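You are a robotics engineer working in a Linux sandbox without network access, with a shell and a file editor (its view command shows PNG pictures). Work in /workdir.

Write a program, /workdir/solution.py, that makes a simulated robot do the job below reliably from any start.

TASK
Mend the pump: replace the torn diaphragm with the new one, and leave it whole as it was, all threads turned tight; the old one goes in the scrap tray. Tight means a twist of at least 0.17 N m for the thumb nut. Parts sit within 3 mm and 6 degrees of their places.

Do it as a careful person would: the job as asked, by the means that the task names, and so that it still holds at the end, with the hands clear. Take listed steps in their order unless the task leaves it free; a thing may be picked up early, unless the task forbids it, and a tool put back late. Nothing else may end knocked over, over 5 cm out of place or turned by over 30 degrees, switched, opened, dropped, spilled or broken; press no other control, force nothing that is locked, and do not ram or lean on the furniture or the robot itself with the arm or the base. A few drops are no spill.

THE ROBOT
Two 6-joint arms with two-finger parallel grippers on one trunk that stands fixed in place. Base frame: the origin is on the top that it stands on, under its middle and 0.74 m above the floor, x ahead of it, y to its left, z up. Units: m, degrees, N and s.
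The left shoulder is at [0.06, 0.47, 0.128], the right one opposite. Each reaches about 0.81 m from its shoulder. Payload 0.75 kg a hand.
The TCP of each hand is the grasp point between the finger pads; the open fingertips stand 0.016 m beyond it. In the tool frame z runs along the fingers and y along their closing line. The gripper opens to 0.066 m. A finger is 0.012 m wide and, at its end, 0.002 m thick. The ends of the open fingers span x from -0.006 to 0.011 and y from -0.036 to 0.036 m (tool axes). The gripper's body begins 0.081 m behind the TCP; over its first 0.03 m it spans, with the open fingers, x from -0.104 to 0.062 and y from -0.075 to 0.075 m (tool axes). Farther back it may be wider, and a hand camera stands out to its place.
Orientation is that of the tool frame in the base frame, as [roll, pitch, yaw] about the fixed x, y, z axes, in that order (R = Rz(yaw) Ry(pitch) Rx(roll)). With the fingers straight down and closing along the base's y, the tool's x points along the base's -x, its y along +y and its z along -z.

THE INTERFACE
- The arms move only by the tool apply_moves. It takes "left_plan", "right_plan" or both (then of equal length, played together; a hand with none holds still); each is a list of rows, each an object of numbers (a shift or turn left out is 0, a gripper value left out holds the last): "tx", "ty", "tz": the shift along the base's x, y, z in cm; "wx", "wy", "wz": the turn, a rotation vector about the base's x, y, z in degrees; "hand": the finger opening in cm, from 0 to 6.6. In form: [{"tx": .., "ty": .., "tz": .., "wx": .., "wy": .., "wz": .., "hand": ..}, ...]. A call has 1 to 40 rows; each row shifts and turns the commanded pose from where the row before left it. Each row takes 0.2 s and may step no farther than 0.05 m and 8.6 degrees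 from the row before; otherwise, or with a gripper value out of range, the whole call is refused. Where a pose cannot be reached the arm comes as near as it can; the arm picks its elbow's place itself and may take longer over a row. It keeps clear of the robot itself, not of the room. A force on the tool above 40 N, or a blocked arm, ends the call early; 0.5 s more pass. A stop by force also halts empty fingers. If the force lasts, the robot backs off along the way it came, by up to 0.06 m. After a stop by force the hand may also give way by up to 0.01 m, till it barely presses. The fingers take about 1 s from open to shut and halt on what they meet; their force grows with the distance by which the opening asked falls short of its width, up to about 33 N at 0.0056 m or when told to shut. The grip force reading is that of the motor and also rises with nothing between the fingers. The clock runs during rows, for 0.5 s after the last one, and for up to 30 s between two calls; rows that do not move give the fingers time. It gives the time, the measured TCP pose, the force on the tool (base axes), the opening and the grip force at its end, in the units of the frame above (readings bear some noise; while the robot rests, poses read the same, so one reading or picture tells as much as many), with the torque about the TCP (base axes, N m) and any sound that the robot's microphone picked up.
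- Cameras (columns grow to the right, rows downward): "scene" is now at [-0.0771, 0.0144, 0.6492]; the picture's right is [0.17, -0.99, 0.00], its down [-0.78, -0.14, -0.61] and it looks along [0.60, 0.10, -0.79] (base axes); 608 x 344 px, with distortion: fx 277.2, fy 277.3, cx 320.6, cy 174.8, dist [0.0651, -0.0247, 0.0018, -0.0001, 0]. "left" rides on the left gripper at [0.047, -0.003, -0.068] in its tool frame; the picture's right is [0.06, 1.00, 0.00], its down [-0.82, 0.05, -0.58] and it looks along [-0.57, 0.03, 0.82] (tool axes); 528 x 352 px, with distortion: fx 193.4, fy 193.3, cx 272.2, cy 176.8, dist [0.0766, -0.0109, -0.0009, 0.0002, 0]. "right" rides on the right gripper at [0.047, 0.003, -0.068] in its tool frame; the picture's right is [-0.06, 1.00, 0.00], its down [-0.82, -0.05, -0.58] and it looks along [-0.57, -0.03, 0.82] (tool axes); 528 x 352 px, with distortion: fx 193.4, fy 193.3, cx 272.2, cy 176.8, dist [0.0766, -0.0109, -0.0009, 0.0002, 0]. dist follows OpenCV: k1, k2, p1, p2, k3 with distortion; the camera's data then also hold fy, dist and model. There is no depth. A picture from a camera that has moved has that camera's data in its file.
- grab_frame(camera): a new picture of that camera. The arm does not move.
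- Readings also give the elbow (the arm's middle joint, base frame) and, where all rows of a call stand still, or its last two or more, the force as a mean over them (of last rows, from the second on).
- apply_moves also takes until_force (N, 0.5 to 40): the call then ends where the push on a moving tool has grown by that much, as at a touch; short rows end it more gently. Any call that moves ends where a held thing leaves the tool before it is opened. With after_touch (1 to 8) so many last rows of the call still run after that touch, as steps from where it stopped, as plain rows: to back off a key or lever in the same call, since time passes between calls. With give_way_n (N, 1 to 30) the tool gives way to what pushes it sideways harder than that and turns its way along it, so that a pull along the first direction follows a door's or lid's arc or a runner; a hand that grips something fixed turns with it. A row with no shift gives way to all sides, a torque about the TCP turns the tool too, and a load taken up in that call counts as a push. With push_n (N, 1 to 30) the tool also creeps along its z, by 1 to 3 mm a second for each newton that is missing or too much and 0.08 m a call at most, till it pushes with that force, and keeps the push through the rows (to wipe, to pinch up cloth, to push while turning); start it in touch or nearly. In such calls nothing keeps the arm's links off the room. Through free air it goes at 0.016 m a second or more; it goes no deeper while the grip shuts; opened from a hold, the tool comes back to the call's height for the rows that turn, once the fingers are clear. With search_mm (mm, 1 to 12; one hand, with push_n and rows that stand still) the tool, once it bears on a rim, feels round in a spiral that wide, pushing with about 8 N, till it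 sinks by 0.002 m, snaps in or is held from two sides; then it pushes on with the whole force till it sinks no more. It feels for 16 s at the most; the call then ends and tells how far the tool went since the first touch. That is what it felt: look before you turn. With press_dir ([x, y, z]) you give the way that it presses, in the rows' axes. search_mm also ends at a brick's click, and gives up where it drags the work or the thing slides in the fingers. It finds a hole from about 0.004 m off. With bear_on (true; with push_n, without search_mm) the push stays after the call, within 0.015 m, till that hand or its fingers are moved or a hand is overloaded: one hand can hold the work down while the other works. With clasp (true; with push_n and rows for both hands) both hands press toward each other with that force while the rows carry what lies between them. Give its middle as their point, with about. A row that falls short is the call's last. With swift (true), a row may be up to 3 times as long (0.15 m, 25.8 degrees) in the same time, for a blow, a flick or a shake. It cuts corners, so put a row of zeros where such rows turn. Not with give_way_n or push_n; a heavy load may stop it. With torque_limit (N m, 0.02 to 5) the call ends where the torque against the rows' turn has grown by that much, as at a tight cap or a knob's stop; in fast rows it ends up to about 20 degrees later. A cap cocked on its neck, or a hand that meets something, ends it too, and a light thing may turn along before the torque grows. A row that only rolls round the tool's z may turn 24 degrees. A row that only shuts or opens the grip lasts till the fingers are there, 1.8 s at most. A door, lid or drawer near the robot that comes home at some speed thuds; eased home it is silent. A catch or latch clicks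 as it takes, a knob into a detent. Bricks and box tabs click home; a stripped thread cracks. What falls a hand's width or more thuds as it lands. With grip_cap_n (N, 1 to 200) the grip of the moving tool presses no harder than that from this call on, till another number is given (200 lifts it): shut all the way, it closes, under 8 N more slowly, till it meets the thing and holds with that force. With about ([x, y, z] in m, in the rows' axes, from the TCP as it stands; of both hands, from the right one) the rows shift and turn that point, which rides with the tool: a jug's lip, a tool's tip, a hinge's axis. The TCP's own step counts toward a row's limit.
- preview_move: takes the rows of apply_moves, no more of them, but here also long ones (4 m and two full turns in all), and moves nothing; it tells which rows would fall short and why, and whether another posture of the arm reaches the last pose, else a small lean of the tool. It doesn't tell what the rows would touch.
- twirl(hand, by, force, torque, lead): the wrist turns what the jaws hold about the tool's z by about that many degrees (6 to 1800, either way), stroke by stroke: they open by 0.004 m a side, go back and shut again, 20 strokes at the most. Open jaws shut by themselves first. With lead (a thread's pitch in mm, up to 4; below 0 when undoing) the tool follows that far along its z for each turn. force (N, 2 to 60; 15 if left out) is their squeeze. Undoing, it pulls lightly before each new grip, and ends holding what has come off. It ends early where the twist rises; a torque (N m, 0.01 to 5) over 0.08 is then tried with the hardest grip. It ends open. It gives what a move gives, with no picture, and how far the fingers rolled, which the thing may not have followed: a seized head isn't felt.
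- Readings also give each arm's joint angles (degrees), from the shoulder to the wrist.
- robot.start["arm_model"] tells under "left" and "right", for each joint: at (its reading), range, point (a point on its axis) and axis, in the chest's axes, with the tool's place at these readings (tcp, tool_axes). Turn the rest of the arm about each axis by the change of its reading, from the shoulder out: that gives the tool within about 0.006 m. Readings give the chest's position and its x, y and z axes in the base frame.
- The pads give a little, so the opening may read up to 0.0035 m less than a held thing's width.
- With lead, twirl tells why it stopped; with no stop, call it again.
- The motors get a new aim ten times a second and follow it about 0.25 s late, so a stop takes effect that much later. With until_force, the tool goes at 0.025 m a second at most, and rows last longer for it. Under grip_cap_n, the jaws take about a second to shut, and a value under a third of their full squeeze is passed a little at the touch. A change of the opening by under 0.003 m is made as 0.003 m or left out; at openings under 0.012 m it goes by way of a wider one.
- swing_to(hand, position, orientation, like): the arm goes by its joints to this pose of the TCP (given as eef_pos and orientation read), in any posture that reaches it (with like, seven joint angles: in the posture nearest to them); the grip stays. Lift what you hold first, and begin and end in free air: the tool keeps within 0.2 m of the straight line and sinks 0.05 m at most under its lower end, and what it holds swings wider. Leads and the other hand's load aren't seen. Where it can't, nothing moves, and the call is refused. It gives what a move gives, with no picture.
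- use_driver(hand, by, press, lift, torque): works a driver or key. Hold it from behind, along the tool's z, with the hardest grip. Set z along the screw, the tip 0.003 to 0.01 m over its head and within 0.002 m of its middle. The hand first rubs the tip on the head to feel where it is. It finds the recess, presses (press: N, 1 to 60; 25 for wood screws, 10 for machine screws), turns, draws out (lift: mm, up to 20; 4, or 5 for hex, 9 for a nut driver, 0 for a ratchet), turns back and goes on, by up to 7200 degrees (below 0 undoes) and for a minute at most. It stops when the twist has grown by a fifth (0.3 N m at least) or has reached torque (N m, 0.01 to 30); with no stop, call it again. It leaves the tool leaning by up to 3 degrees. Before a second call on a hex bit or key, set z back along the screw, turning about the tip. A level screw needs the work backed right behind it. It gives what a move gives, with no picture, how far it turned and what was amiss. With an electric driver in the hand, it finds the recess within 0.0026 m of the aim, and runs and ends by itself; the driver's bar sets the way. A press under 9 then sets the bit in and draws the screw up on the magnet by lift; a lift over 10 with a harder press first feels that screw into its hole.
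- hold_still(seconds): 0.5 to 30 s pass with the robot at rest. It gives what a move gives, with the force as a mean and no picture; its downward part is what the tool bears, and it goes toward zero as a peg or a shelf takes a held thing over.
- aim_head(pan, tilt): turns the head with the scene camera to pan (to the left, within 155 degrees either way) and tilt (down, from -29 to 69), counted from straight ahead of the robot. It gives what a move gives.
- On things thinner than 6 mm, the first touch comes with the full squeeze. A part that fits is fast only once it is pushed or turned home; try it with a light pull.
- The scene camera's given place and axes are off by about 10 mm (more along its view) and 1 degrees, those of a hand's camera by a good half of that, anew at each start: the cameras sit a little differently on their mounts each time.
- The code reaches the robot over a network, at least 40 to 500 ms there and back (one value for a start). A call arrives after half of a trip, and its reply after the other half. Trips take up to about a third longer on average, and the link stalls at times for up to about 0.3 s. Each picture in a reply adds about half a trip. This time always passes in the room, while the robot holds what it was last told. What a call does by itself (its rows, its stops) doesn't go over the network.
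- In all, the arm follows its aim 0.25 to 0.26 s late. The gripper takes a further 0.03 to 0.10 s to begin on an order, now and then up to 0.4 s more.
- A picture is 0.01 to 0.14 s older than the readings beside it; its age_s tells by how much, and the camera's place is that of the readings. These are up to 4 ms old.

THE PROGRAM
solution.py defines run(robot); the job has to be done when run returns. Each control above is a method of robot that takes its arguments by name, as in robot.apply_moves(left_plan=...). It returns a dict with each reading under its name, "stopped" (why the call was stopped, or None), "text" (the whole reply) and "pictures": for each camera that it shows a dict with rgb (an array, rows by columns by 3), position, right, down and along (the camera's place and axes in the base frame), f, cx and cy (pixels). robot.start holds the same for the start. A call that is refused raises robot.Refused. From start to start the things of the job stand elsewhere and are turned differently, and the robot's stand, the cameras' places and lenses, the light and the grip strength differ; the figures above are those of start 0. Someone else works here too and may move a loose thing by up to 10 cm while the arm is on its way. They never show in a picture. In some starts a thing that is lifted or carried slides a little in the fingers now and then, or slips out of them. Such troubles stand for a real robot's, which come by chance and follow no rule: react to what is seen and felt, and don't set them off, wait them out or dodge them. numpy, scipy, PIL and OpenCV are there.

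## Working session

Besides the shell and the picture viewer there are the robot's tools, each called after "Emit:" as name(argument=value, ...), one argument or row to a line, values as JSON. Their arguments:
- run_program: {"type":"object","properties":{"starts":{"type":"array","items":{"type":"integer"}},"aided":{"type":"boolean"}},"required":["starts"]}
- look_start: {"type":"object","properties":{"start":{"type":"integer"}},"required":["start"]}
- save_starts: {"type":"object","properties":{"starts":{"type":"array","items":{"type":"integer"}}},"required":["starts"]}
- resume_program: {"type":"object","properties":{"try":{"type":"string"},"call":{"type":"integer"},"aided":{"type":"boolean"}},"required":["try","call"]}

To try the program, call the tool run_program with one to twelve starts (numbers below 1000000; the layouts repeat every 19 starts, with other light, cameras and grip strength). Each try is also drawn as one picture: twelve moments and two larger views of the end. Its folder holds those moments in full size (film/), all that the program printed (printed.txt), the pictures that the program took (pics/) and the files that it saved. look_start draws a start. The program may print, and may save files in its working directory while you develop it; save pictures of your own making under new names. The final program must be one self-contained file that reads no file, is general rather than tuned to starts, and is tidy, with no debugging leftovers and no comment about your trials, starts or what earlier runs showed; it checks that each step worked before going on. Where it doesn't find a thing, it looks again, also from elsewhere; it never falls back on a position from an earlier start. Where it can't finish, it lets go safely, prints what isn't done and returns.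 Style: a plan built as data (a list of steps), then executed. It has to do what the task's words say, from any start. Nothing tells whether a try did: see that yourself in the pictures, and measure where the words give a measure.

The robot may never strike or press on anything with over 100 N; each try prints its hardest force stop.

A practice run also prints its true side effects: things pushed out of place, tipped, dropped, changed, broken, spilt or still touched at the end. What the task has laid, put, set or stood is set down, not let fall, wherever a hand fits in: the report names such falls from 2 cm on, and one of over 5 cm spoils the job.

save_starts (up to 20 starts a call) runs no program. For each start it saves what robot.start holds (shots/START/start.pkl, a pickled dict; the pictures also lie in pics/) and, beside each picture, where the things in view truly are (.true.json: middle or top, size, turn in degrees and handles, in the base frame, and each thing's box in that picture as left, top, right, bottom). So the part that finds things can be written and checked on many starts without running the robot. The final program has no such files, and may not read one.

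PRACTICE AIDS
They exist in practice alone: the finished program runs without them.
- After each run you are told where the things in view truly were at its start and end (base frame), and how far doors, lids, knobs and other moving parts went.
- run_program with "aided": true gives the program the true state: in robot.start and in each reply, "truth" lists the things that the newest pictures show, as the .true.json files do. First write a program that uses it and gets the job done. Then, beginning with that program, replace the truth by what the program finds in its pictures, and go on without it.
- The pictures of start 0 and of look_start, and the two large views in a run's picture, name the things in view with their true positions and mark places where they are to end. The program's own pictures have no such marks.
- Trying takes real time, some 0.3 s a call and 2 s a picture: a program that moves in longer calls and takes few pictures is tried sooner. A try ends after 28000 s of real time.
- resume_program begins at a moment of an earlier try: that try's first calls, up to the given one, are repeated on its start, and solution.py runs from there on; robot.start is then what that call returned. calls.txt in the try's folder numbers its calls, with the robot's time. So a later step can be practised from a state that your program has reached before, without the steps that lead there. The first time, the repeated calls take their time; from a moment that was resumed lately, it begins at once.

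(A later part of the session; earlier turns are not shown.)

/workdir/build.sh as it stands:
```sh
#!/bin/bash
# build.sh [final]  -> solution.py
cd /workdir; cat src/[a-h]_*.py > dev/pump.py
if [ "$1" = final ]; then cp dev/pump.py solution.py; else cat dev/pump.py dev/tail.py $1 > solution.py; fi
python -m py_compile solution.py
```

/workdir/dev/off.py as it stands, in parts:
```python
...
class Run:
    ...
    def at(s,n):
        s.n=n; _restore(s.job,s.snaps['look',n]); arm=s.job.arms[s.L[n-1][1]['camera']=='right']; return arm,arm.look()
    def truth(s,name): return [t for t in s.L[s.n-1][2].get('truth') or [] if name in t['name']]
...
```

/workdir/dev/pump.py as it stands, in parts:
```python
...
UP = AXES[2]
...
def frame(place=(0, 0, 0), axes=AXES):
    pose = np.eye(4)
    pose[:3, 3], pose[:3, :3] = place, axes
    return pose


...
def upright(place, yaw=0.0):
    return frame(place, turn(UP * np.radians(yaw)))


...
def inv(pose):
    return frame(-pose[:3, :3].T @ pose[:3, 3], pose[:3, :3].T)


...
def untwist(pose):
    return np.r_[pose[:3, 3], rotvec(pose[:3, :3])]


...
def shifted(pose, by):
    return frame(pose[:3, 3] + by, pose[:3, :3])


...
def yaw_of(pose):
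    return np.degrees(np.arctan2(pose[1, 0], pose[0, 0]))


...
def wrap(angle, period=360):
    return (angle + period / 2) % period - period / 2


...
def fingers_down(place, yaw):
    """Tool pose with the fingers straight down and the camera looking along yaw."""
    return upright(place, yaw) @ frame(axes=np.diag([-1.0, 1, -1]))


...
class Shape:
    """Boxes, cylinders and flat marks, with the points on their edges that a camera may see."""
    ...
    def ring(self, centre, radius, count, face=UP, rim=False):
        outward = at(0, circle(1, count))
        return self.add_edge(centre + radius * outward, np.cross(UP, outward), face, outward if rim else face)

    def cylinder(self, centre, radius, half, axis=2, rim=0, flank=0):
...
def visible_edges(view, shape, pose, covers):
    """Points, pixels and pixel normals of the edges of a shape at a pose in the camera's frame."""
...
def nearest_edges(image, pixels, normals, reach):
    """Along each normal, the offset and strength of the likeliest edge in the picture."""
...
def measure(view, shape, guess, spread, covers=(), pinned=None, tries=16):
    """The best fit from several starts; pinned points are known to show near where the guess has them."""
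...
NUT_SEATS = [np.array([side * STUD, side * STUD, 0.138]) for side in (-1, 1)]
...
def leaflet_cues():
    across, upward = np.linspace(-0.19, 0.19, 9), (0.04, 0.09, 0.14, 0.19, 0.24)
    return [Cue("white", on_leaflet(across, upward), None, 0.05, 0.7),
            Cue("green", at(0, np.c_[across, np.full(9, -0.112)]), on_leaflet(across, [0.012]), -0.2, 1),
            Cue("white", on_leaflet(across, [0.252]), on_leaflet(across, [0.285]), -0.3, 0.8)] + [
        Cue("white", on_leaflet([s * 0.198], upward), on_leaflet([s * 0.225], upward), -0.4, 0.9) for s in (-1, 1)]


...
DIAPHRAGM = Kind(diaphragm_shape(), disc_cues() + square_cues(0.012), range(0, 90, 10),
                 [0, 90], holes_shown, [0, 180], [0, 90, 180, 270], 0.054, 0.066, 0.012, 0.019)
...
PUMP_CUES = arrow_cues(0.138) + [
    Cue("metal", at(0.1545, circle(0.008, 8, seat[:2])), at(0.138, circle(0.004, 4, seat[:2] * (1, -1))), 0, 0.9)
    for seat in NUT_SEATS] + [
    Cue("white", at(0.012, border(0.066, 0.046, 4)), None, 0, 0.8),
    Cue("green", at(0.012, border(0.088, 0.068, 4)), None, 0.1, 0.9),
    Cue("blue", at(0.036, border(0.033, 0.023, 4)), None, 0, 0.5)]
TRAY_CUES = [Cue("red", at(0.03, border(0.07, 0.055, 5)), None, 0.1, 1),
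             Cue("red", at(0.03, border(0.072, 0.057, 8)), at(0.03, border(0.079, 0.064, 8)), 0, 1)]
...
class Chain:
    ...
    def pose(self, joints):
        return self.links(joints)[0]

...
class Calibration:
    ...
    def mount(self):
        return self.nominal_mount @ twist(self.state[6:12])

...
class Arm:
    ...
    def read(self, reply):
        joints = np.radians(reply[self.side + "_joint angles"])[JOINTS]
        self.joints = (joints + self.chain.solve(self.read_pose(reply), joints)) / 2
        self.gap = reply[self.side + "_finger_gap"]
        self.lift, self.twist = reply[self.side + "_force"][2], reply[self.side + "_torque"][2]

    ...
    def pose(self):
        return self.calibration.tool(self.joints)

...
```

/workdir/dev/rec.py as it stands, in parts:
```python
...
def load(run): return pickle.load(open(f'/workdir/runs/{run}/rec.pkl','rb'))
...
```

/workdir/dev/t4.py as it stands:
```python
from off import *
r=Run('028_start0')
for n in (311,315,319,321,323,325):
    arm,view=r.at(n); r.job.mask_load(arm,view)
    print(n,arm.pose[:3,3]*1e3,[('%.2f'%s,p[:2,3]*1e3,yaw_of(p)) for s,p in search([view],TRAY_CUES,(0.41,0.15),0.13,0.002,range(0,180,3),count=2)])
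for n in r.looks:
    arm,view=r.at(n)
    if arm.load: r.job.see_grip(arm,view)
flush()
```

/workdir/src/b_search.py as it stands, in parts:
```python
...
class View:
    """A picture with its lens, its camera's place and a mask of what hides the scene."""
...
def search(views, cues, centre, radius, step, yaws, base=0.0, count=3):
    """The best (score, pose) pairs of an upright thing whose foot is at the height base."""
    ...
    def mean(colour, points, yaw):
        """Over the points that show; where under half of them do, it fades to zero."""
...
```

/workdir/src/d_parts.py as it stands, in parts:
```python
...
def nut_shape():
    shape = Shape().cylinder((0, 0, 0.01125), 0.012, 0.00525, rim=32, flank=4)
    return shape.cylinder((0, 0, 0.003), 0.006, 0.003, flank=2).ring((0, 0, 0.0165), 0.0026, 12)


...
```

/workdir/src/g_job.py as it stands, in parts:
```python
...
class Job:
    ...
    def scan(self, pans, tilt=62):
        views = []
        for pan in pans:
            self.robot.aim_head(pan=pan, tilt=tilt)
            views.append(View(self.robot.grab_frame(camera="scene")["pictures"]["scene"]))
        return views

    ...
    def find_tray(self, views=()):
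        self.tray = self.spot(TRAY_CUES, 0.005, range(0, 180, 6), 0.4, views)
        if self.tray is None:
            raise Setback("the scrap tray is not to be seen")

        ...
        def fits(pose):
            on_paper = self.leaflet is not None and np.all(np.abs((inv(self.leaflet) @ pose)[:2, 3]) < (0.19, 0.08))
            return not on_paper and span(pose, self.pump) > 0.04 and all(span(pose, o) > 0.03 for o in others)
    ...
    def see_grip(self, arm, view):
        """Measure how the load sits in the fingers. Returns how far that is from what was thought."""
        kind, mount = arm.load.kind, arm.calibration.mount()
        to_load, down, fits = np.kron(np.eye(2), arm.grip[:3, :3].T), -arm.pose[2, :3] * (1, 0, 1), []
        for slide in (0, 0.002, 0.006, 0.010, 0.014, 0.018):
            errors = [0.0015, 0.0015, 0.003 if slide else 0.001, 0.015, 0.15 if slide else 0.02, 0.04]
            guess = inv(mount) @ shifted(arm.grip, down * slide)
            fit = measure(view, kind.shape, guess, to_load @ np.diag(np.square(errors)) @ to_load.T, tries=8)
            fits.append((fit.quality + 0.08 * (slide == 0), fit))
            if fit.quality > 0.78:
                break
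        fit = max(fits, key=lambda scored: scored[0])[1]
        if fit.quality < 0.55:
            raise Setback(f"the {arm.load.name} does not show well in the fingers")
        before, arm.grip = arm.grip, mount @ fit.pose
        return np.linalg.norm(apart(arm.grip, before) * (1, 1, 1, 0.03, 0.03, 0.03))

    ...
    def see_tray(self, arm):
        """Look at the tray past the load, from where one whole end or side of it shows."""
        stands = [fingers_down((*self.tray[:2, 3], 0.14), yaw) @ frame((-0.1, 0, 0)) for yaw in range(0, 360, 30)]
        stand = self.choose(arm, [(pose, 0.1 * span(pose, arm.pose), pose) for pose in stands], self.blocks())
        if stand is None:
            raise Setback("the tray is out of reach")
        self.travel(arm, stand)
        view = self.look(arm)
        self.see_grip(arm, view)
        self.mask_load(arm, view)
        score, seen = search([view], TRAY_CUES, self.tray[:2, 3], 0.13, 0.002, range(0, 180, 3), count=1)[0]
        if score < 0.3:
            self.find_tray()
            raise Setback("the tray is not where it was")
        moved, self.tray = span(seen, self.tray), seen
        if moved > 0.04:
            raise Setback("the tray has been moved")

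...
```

View /workdir/pics/m1.png

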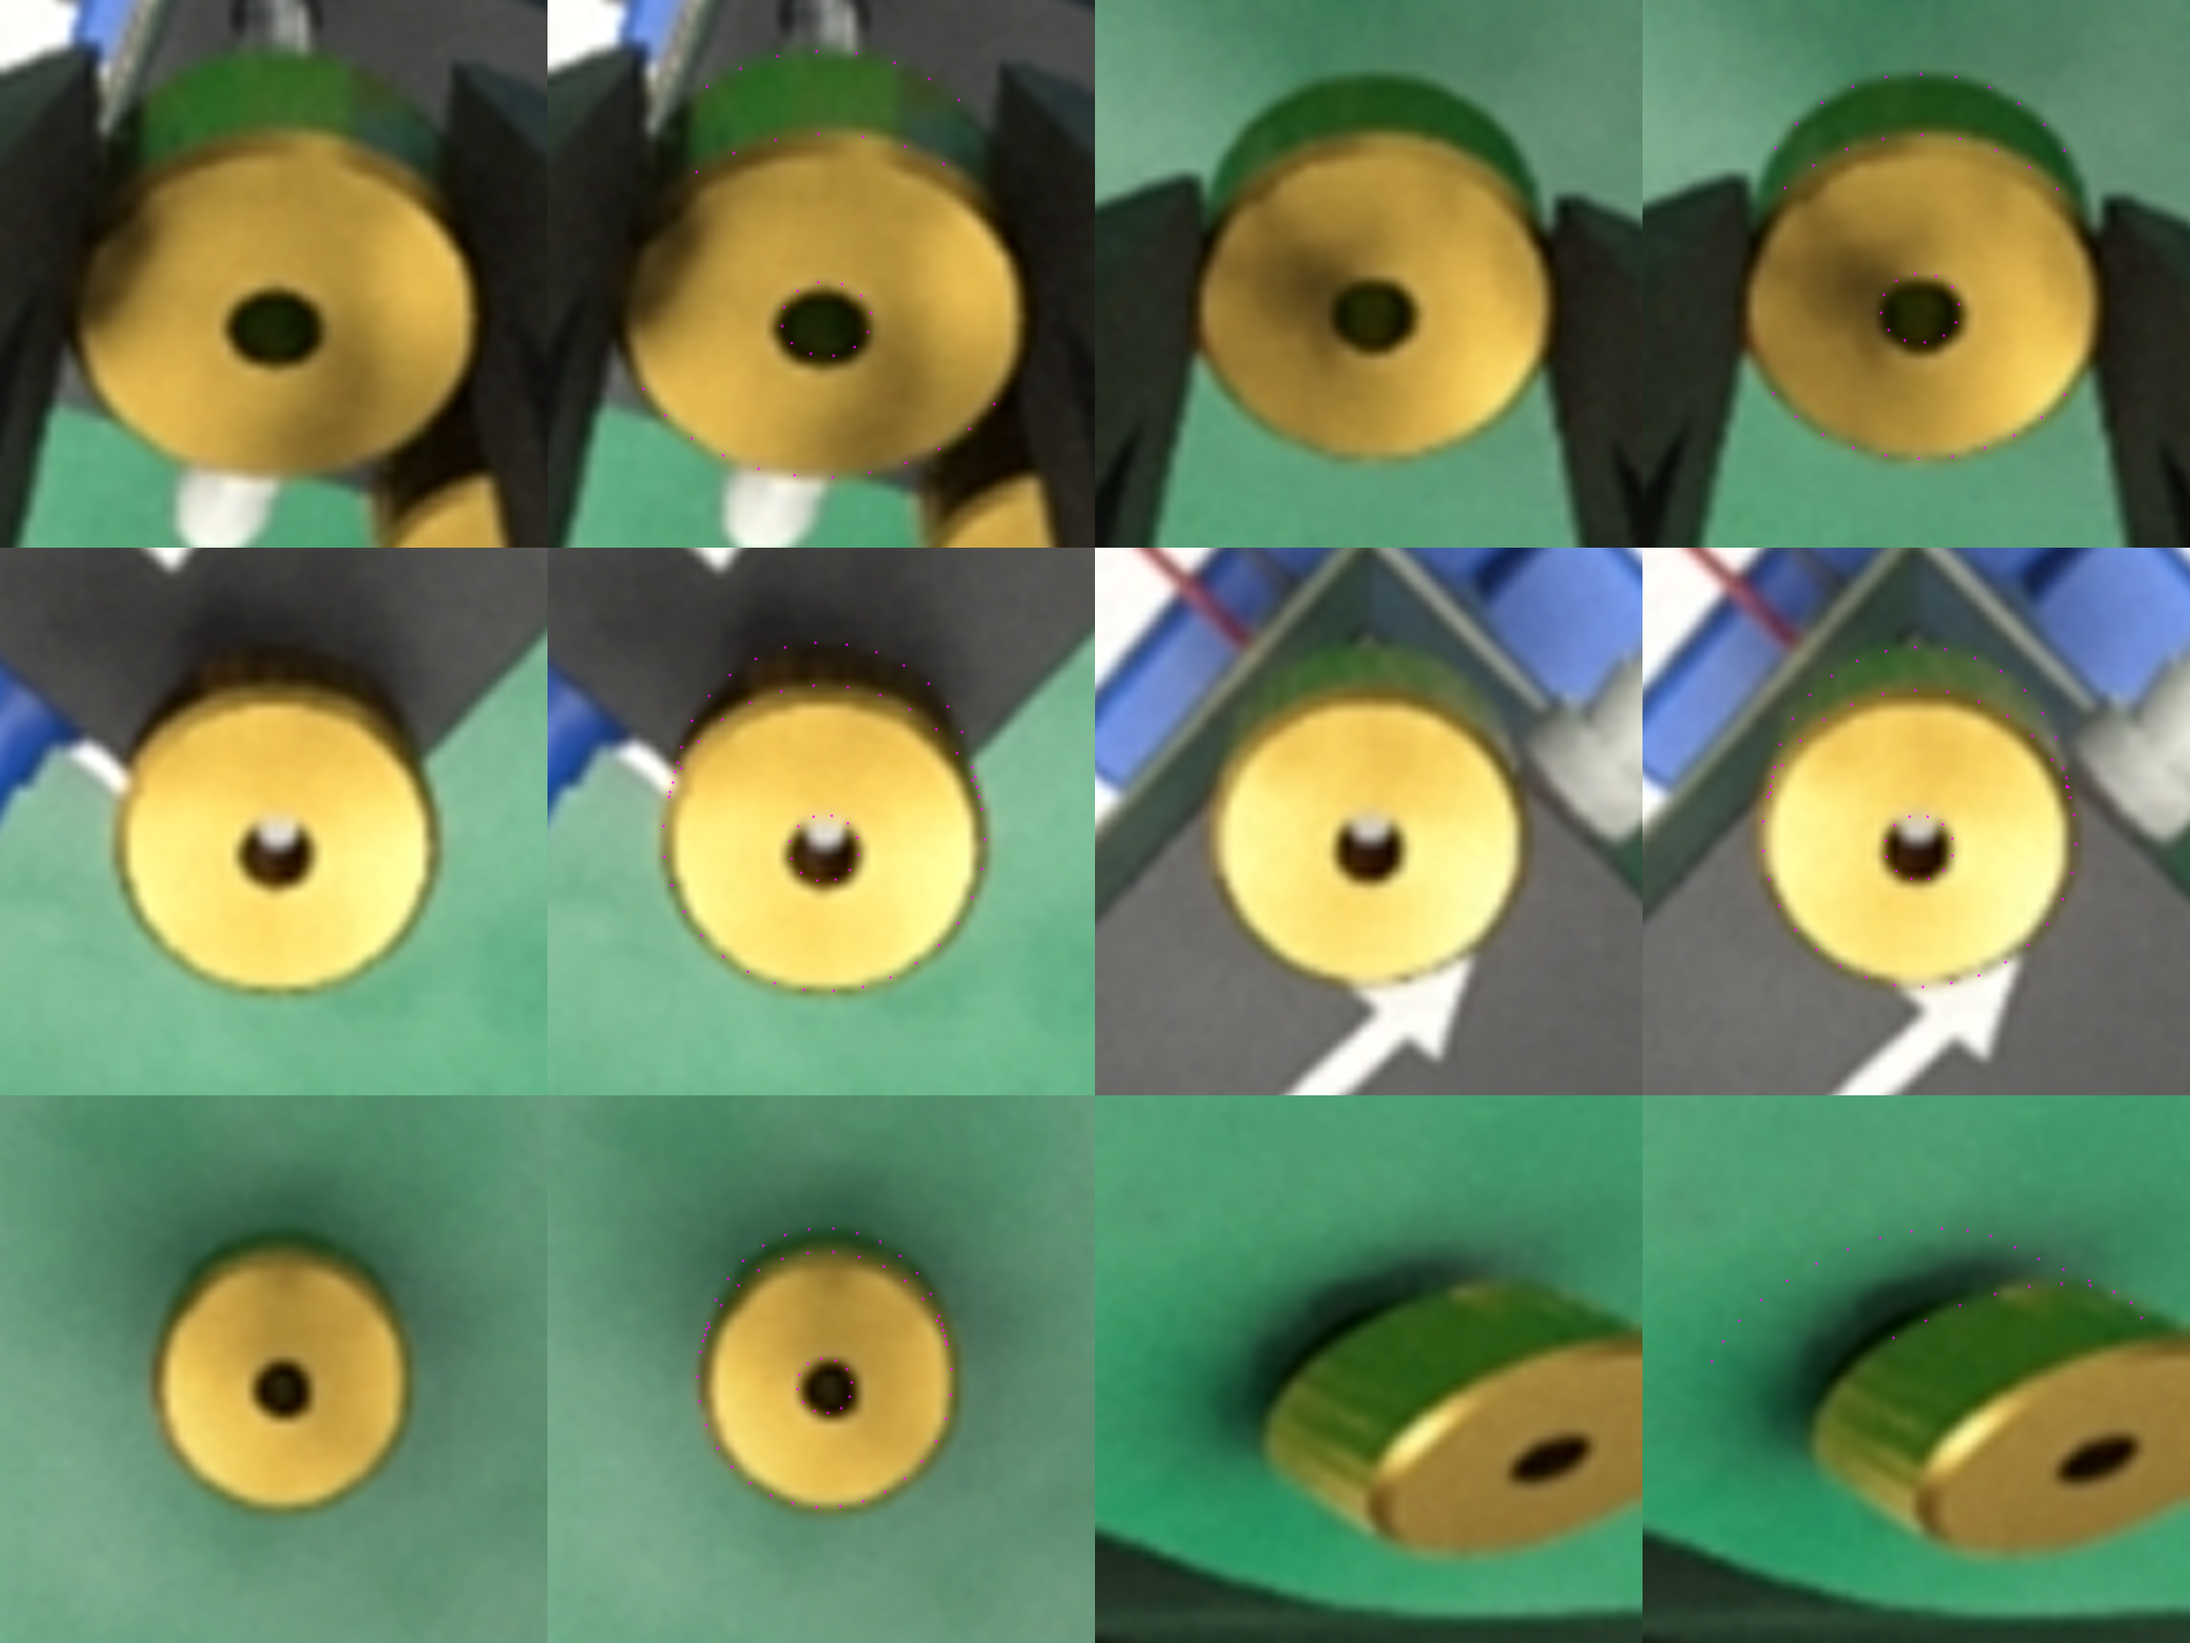

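```bash
cd /workdir/dev; cat > t6.py <<'E'
from off import *
r=Run('028_start0'); data=[]
for n in (131,230,234,41,144,241,502,522,531,23,25,27,31,33,37):
    arm,view=r.at(n); mount=arm.calibration.mount()
    if n==131: print(r.truth('nut'))
    if arm.load:
        g=shifted(r.snaps['look',min(n,230)]['arms'][0]['grip'],UP*0.014*(n>200)); data.append((view,inv(mount)@g))
    elif n>200: data.append((view,inv(view.place)@upright((0.3475,0.35,0))))
    else:
        for k in (0,1)[n>100:]: data.append((view,inv(view.place)@r.snaps['look',41]['pump']@frame(NUT_SEATS[k])))
def shape(lo,hi,hole,rh,R=0.012):
    s=Shape().cylinder((0,0,(lo+hi)/2),R,(hi-lo)/2,rim=32,flank=4)
    return s.cylinder((0,0,0.003),0.006,0.003,flank=2).ring((0,0,hole),rh,12)
for p in [(6,16.5,16.5,2.6),(6,15.8,16.5,2.6),(6,15.8,16.5,2.8),(6,15.5,16.5,2.7),(6,15.2,16.5,2.7),(5.5,15.5,16.5,2.7),(5,15.5,16.5,2.7),(6.5,15.5,16.5,2.7),(5.5,15.5,16.5,2.7,11.8),(5.5,15.5,16.5,2.7,11.6)]:
    S=shape(*np.array(p)/1e3); q=[]; st=[]
    for view,G in data:
        f=measure(view,S,G,np.diag(np.square([.002,.002,.001,.005,.005,.002])),tries=4)
        pts,px,nr=visible_edges(view,S,f.pose,()); off,stg=nearest_edges(view.image,px,nr,2)
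        g=measure(view,S,f.pose,np.diag(np.square([.002,.002,.003,.1,.1,.002])),tries=2)
        q.append((f.quality,np.mean(np.minimum(np.abs(off),1)))); d=untwist(inv(f.pose)@g.pose); eye=inv(f.pose)[:3,3]; eye=eye[:2]/np.linalg.norm(eye[:2]); st.append((np.degrees(d[3]*eye[1]-d[4]*eye[0]),(inv(G)@g.pose)[2,3]*1e3))
    print(p,np.round(np.mean(q,0),3).tolist(),'lean,dz',np.mean(st,0),np.std(st,0))
E
python t6.py
```

```text
[{'name': 'thumb nut', 'centre': [0.152, 0.069, 0.175], 'size': [0.024, 0.023, 0.017], 'yaw': 67.0, 'tilt': 1, 'foot_top_z': [0.166, 0.183]}, {'name': 'thumb nut', 'centre': [0.152, 0.122, 0.146], 'size': [0.024, 0.023, 0.017], 'yaw': 45.0, 'tilt': 0, 'foot_top_z': [0.138, 0.155]}]
(6, 16.5, 16.5, 2.6) [0.71, 0.492] lean,dz [ 2.6 -0.6] [2.9 1.3]
(6, 15.8, 16.5, 2.6) [0.753, 0.459] lean,dz [1.  0.1] [2.7 1.4]
(6, 15.8, 16.5, 2.8) [0.735, 0.464] lean,dz [ 1.1 -0. ] [2.7 1.4]
(6, 15.5, 16.5, 2.7) [0.752, 0.461] lean,dz [0.9 0.2] [2.5 1.5]
(6, 15.2, 16.5, 2.7) [0.732, 0.478] lean,dz [0.6 0.3] [2.3 1.5]
(5.5, 15.5, 16.5, 2.7) [0.764, 0.434] lean,dz [0.6 0.1] [2.7 1.4]
(5, 15.5, 16.5, 2.7) [0.764, 0.434] lean,dz [ 0.6 -0.1] [2.8 1.3]
(6.5, 15.5, 16.5, 2.7) [0.709, 0.501] lean,dz [0.7 0.1] [2.4 1.7]
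(5.5, 15.5, 16.5, 2.7, 11.8) [0.73, 0.505] lean,dz [0.1 0.5] [2.2 1.7]
(5.5, 15.5, 16.5, 2.7, 11.6) [0.672, 0.527] lean,dz [-0.7  0.1] [1.4 2.3]
```

```bash
cd /workdir; python - <<'E'
s=open('src/g_job.py').read()
a=s.index("        for slide in (0, 0.002"); b=s.index("        fit = max(fits, key")
s=s[:a]+'''        for swing, slide in product((0.015, 0.2), (0, 0.002, 0.006, 0.010, 0.014, 0.018)):
            errors = [0.0012, 0.0012, 0.003 if slide else 0.001, 0.015, swing, 0.04]
            guess = inv(mount) @ shifted(arm.grip, down * slide)
            fit = measure(view, kind.shape, guess, to_load @ np.diag(np.square(errors)) @ to_load.T, tries=6)
            fits.append((fit.quality - 0.06 * (slide > 0) - 0.6 * swing, fit))
            if fits[-1][0] > 0.72:
                break
'''+s[b:]
s=s.replace('''        """Look at the tray past the load, from where one whole end or side of it shows."""
        stands = [fingers_down((*self.tray[:2, 3], 0.14), yaw) @ frame((-0.1, 0, 0)) for yaw in range(0, 360, 30)]
''','''        """Look at the tray from one side, where the load does not hide it."""
        stands = [fingers_down((*self.tray[:2, 3], 0.2), yaw) @ frame((-0.01, side, 0))
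                  for yaw, side in product(range(0, 360, 30), (-0.16, 0.16))]
''').replace("if score < 0.3:\n            self.find_tray()","if score < 0.55:\n            self.find_tray()")
open('src/g_job.py','w').write(s)
s=open('src/d_parts.py').read()
s=s.replace('''cylinder((0, 0, 0.01125), 0.012, 0.00525, rim=32, flank=4)''','''cylinder((0, 0, 0.0109), 0.012, 0.0051, rim=32, flank=4)''').replace('''flank=2).ring((0, 0, 0.0165), 0.0026, 12)''','''flank=2).ring((0, 0, 0.017), 0.00265, 12)''')
open('src/d_parts.py','w').write(s)
E
./build.sh; cd dev; python t4.py | grep -v search | cut -c1-150 | sed -n 7,20p; cat > s4.py <<'E'
# scene searches on all saved scans
from off import *
import glob
for d in sorted(glob.glob('/workdir/runs/02[56]_*/scan.pkl'),key=lambda s:int(s.split('start')[1].split('/')[0])):
    st,L=pickle.load(open(d,'rb'))
    if d.endswith('start0/scan.pkl'): print(type(L),len(L),type(L[0]),[k for k in (L[0] if isinstance(L[0],dict) else L[0][-1])][:40])
    break
E
python s4.py; cat s1.py
```

```text
   0       fit#0 q0.95 [ 0.4  0.3  0.7  0.1 -0.1  0. ]
   0     grip [-0.5  0.  16.1  0.2  0.1 17.3] gap 0.0224 world [158.1  70.3 166.9] y45.9 l0.1
   0       fit#1 q0.35 [-0.4 -0.2 -0.3  0.1 -0.1 -0. ]
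   0       fit#2 q0.88 [-1.1 -0.7 -9.8  0.1 -0.3 -0. ]
   0     grip [ 1.4 -0.  29.4 -0.2 -0.2 19.7] gap 0.0224 world [157.8 120.9 155.4] y45.5 l0.3
   0       fit#3 q0.44 [-0.3 -0.4 -0.2  0.  -0.  -0. ]
   0       fit#4 q0.86 [-1.  -0.7 -9.9  0.2 -0.3 -0. ]
   0     grip [ 1.3 -0.  29.4 -0.3 -0.2 19.7] gap 0.0224 world [346.9 351.7  32.7] y-30.1 l0.3
   0       fit#5 q0.96 [-0.6 -0.1  0.9 -0.1 -0.1  0. ]
   0     grip [  2.3   0.1  26.    0.4   0.4 180. ] gap 0.0536 world [158.3  96.2 166.4] y45.2 l0.5
   0       fit#6 q0.97 [ 0.   0.   0.1 -0.   0.  -0.1]
   0     grip [   2.3    0.1   25.9   -0.3   -0.4 -179.9] gap 0.0536 world [ 90.7 210.7  42.2] y0.7 l0.5
   0       fit#7 q0.81 [0.  0.  0.6 0.1 0.2 0.2]
   0     grip [   2.    -0.    17.     0.3    0.3 -179.8] gap 0.0536 world [158.7  94.8 163.7] y45.3 l0.2
<class 'list'> 5 <class 'tuple'> [{'name': 'new diaphragm', 'centre': [0.237, -0.078, 0.006], 'size': [0.054, 0.054, 0.012], 'yaw': 163.0, 'tilt': 0, 'foot_top_z': [0.0, 0.012]}, {'name': 'valve head', 'centre': [0.152, 0.095, 0.124], 'size': [0.098, 0.054, 0.028], 'yaw': 45.0, 'tilt': 0, 'foot_top_z': [0.11, 0.138]}, {'name': 'thumb nut', 'centre': [0.152, 0.069, 0.146], 'size': [0.024, 0.023, 0.017], 'yaw': 45.0, 'tilt': 0, 'foot_top_z': [0.138, 0.155]}, {'name': 'thumb nut', 'centre': [0.152, 0.122, 0.146], 'size': [0.024, 0.023, 0.017], 'yaw': 45.0, 'tilt': 0, 'foot_top_z': [0.138, 0.155]}, {'name': 'torn diaphragm', 'centre': [0.152, 0.095, 0.104], 'size': [0.054, 0.054, 0.012], 'yaw': 45.0, 'tilt': 0, 'foot_top_z': [0.098, 0.11]}, {'name': 'mend scrap', 'top': [0.401, 0.158, 0.004], 'size': [0.144, 0.114], 'yaw': 76.0}, {'name': 'scrap tray', 'centre': [0.401, 0.158, 0.015], 'size': [0.15, 0.12, 0.03], 'yaw': 76.0, 'tilt': 0, 'foot_top_z': [0.0, 0.03]}]
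import pickle,glob,time,sys,numpy as np
np.set_printoptions(precision=3,suppress=True,linewidth=200)
for f in ('a_geometry','b_search','d_parts_cues'): exec(open(f'/workdir/src/{f}.py').read())
for d in sorted(glob.glob('/workdir/runs/02[56]_*/scan.pkl'),key=lambda s:int(s.split('start')[1].split('/')[0])):
    st,L=pickle.load(open(d,'rb')); tr={t['name']:t for T in [st['truth']]+[l[1] for l in L] for t in T}
    V=[View(p) for p,_ in L]; V0=View(st['pictures']['scene']); o=[d.split('/')[3][4:]]
    def rep(name,res,per,t0):
        t=tr.get(name); s,P=res[0]
        if t is None: o.append('%s ?? %.2f %s %.0f'%(name[:5],s,P[:2,3],yaw_of(P))); return
        c=t.get('centre') or t['top']
        o.append('%s %.2f/%.2f d%3.0f y%4.0f %.1fs'%(name[:5],s,res[1][0],1e3*np.linalg.norm(P[:2,3]-c[:2]),wrap(yaw_of(P)-t['yaw'],per),time.time()-t0))
    t0=time.time(); rep('valve head',search([V[0]],PUMP_CUES,(.25,0),.45,.003,range(0,360,10)),360,t0)
    t0=time.time(); rep('new diaphragm',search([V[0]],DIAPHRAGM_CUES,(.25,0),.55,.0025,range(0,90,10)),90,t0)
    t0=time.time(); rep('mend scrap',search([V[0]],TRAY_CUES,(.25,0),.55,.005,range(0,180,6)),180,t0)
    t0=time.time(); rep('repair leaflet',search(V+[V0],LEAFLET_CUES,(.1,0),.75,.01,range(0,360,4)),360,t0)
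    print(' | '.join(o))
```

```bash
cd /workdir; python - <<'E'
s=open('src/g_job.py').read()
a=s.index("        to_load, down, fits ="); b=s.index("        fit = max(fits, key")
s=s[:a]+'''        to_load, down, fits = np.kron(np.eye(2), arm.grip[:3, :3].T), -arm.pose[2, :3] * (1, 0, 1), []
        for slide, swing, handicap in ((0, 0.015, 0), (0.007, 0.015, 0.06), (0.007, 0.25, 0.15)):
            spread = np.diag(np.square([0.001, 0.001, 0.001, 0.015, swing, 0.04]))
            spread[:3, :3] += np.outer(down, down) * slide ** 2
            guess = inv(mount) @ shifted(arm.grip, down * slide)
            fit = measure(view, kind.shape, guess, to_load @ spread @ to_load.T, tries=24 if slide else 6)
            fits.append((fit.quality - handicap, fit))
            if fits[-1][0] > 0.72:
                break
'''+s[b:]
open('src/g_job.py','w').write(s)
E
./build.sh; cd dev; python t4.py | grep -v search | cut -c1-150 | sed -n 7,16p; cat > s4.py <<'E'
# scene searches on all saved scans
from off import *
import glob,time
for d in sorted(glob.glob('/workdir/runs/02[56]_*/scan.pkl'),key=lambda s:int(s.split('start')[1].split('/')[0])):
    st,L=pickle.load(open(d,'rb')); tr={t['name']:t for T in [st['truth']]+[l[1] for l in L] for t in T}
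    V=[View(p) for p,_ in L]; V0=View(st['pictures']['scene']); o=[d.split('/')[3][4:]]
    def rep(name,res,per,t0):
        t=tr.get(name); s,P=res[0]
        if t is None: o.append('%s ?? %.2f %s %.0f'%(name[:5],s,P[:2,3],yaw_of(P))); return
        c=t.get('centre') or t['top']
        o.append('%s %.2f/%.2f d%3.0f y%4.0f %.1fs'%(name[:5],s,res[1][0],1e3*np.linalg.norm(P[:2,3]-c[:2]),wrap(yaw_of(P)-t['yaw'],per),time.time()-t0))
    t0=time.time(); rep('valve head',search([V[0]],PUMP_CUES,(.2,0),.62,.003,range(0,360,10)),360,t0)
    t0=time.time(); rep('new diaphragm',search([V[0]],DIAPHRAGM.cues,(.2,0),.62,.0025,range(0,90,10)),90,t0)
    t0=time.time(); rep('mend scrap',search([V[0]],TRAY_CUES,(.2,0),.62,.005,range(0,180,6)),180,t0)
    t0=time.time(); rep('repair leaflet',search(V+[V0],leaflet_cues(),(.1,0),.75,.01,range(0,360,4)),360,t0)
    print(' | '.join(o))
E
python s4.py
```

```text
   0       fit#0 q0.95 [ 0.3  0.3  0.8  0.1 -0.1  0. ]
   0     grip [-0.4  0.  16.1  0.2  0.1 17.3] gap 0.0224 world [158.1  70.2 166.9] y45.9 l0.1
   0       fit#1 q0.41 [-0.2 -0.3 -0.2  0.1 -0.1 -0. ]
   0       fit#2 q0.98 [-0.5 -0.4 -6.3  0.1 -0.1 -0. ]
   0     grip [ 0.8  0.1 30.8 -0.2 -0.1 19.7] gap 0.0224 world [157.9 121.5 154. ] y45.5 l0.2
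   0       fit#3 q0.46 [-0.3 -0.4 -0.2  0.1 -0.  -0. ]
   0       fit#4 q1.00 [-0.4 -0.5 -6.5  0.1 -0.2 -0. ]
   0     grip [ 0.6 -0.1 31.1 -0.2 -0.1 19.7] gap 0.0224 world [347.5 351.5  31.1] y-30.1 l0.2
   0       fit#5 q0.96 [-0.6 -0.1  0.9 -0.1 -0.1  0. ]
   0     grip [  2.3   0.1  26.    0.4   0.4 180. ] gap 0.0536 world [158.3  96.2 166.4] y45.2 l0.5
start0 | valve 0.91/0.44 d 16 y   5 0.4s | new d 1.00/0.56 d 16 y  -3 0.2s | mend  0.61/0.17 d 14 y  -4 0.1s | repai ?? 0.71 [-0.2  0.1] 48
start1 | valve 0.94/0.38 d  8 y   5 0.4s | new d 0.92/0.53 d  8 y   9 0.1s | mend  0.69/0.19 d  6 y  -3 0.1s | repai ?? 0.84 [-0.2  0.1] 44
start2 | valve 0.95/0.57 d  8 y   5 0.3s | new d 0.99/0.62 d  9 y  -1 0.1s | mend  0.57/0.18 d 23 y   4 0.1s | repai ?? 0.83 [-0.1  0.2] 48
start3 | valve 0.91/0.50 d 18 y  -5 0.3s | new d 0.93/0.66 d 21 y   4 0.1s | mend  0.72/0.20 d 16 y   2 0.1s | repai 0.72/0.50 d 25 y   1 0.2s
start5 | valve 0.94/0.52 d  2 y  -5 0.4s | new d 0.99/0.49 d  4 y   0 0.1s | mend  0.75/0.20 d  9 y   1 0.1s | repai 0.80/0.50 d  7 y   1 0.2s
start6 | valve 0.92/0.52 d  9 y   5 0.3s | new d 1.00/0.60 d  8 y   6 0.1s | mend  0.72/0.20 d 18 y   1 0.1s | repai ?? 0.84 [-0.1  0.2] 56
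start7 | valve 0.85/0.47 d  2 y   0 0.3s | new d 0.92/0.60 d  8 y  -2 0.1s | mend  0.67/0.19 d  8 y   6 0.1s | repai ?? 0.64 [-0.2 -0.2] 68
start8 | valve 0.95/0.52 d 17 y  -5 0.3s | new d 1.00/0.63 d 19 y  -2 0.1s | mend  0.80/0.29 d 16 y  -2 0.1s | repai 0.82/0.51 d 25 y   2 0.2s
start9 | valve 0.94/0.42 d 10 y   5 0.4s | new d 0.81/0.49 d 12 y  -1 0.1s | mend  0.73/0.23 d 12 y   0 0.1s | repai ?? 0.81 [-0.2  0.1] 56
start10 | valve 0.92/0.50 d 13 y   5 0.4s | new d 0.97/0.50 d 11 y  -7 0.1s | mend  0.74/0.21 d 12 y   0 0.1s | repai ?? 0.78 [-0.1  0.2] 56
start11 | valve 0.89/0.54 d 12 y   5 0.4s | new d 0.97/0.50 d 15 y  -1 0.1s | mend  0.67/0.17 d 16 y   1 0.1s | repai ?? 0.85 [-0.2  0.1] 44
start12 | valve 0.86/0.55 d 18 y   5 0.4s | new d 0.99/0.61 d 20 y   5 0.1s | mend  0.70/0.19 d 30 y   2 0.1s | repai ?? 0.80 [-0.2  0.1] 56
start13 | valve 0.91/0.58 d  4 y   5 0.4s | new d 0.98/0.62 d 10 y  -3 0.1s | mend  0.75/0.20 d  6 y  -2 0.1s | repai ?? 0.82 [-0.2  0.1] 48
start14 | valve 0.88/0.50 d 13 y   5 0.4s | new d 0.84/0.46 d 25 y -11 0.1s | mend  0.74/0.19 d 13 y   2 0.1s | repai 0.78/0.59 d 27 y  -1 0.2s
start15 | valve 0.81/0.41 d  3 y  -5 0.4s | new d 0.95/0.54 d  1 y  -1 0.1s | mend  0.62/0.17 d 14 y   1 0.1s | repai ?? 0.81 [-0.2  0.1] 44
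start16 | valve 0.87/0.43 d  6 y   0 0.4s | new d 0.96/0.53 d  7 y  -2 0.1s | mend  0.79/0.21 d  9 y  -1 0.1s | repai ?? 0.78 [-0.2 -0.2] 68
start17 | valve 0.97/0.43 d 20 y   0 0.4s | new d 0.96/0.54 d 17 y  -3 0.1s | mend  0.71/0.17 d 22 y   2 0.1s | repai ?? 0.88 [0.7 0.1] -88
start18 | valve 0.86/0.54 d  7 y   5 0.4s | new d 0.88/0.59 d  5 y   2 0.1s | mend  0.72/0.19 d 13 y   4 0.1s | repai ?? 0.76 [-0.1  0.1] 44
start23 | valve 0.93/0.40 d 11 y  -5 0.4s | new d 0.92/0.65 d  6 y  -1 0.1s | mend  0.72/0.21 d  4 y   3 0.1s | repai 0.63/0.50 d116 y  -6 0.2s
```

Emit:
run_program(
  starts=[1,7],
  aided=true,
)

```text
start 1: the program ran to its end; ended at 711 s after 475 calls; force stops 0; side effects: none; picture: runs/029_start1/film.png
truly, at the start (base frame, m): new diaphragm middle [0.266, -0.128, 0.006], turned -29.0 degrees; valve head middle [0.152, 0.095, 0.124], turned 45.0 degrees; thumb nut middle [0.152, 0.069, 0.146], turned 45.0 degrees; thumb nut middle [0.152, 0.122, 0.146], turned 45.0 degrees; torn diaphragm middle [0.152, 0.095, 0.104], turned 45.0 degrees; mend scrap top [0.18, 0.277, 0.004], turned 15.0 degrees; scrap tray middle [0.18, 0.277, 0.015], turned 15.0 degrees
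truly, at the end (base frame, m): new diaphragm middle [0.266, -0.128, 0.006], turned -29.0 degrees; valve head middle [0.362, 0.445, 0.014], turned -179.0 degrees; thumb nut middle [0.367, 0.128, 0.009], turned -124.0 degrees; thumb nut middle [0.403, 0.286, 0.009], turned -15.0 degrees; torn diaphragm middle [0.179, 0.276, 0.01], turned 16.0 degrees; mend scrap top [0.18, 0.277, 0.004], turned 15.0 degrees; scrap tray middle [0.18, 0.277, 0.015], turned 15.0 degrees
fit the new diaphragm: the fingers met something on the way down
fit the new diaphragm: the fingers met something on the way down
fit the new diaphragm: the fingers met something on the way down
fit the new diaphragm: the fingers met something on the way down
fit the new diaphragm: the fingers met something on the way down
fit the new diaphragm: the fingers met something on the way down
Not done: fit the new diaphragm; put the head back; put the first nut on; run the first nut down; put the second nut on; run the second nut down; tighten the first nut; tighten the second nut; take the hands clear
calls 475 real 481 s {'aim_head': 7, 'grab_frame': 27, 'swing_to': 1, 'apply_moves': 428} cpu 19

start 7: the program ran to its end; ended at 1324 s after 899 calls; force stops 0; side effects: none; picture: runs/029_start7/film.png
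truly, at the start (base frame, m): new diaphragm middle [0.295, -0.285, 0.006], turned 62.0 degrees; valve head middle [0.09, -0.075, 0.124], turned 90.0 degrees; thumb nut middle [0.109, -0.093, 0.146], turned 90.0 degrees; thumb nut middle [0.072, -0.056, 0.146], turned 90.0 degrees; torn diaphragm middle [0.09, -0.075, 0.104], turned 90.0 degrees; mend scrap top [0.13, 0.137, 0.004], turned 78.0 degrees
truly, at the end (base frame, m): new diaphragm middle [0.09, -0.075, 0.104], turned 90.0 degrees; valve head middle [0.09, -0.075, 0.124], turned 90.0 degrees; thumb nut middle [0.108, -0.093, 0.147], turned 1.0 degrees; thumb nut middle [0.071, -0.057, 0.147], turned -12.0 degrees; torn diaphragm middle [0.135, 0.137, 0.01], turned -12.0 degrees; mend scrap top [0.13, 0.137, 0.004], turned 78.0 degrees
put the head back: the head does not go down to its seat
The pump is mended.
calls 899 real 897 s {'aim_head': 7, 'grab_frame': 48, 'swing_to': 3, 'apply_moves': 809} cpu 32
```

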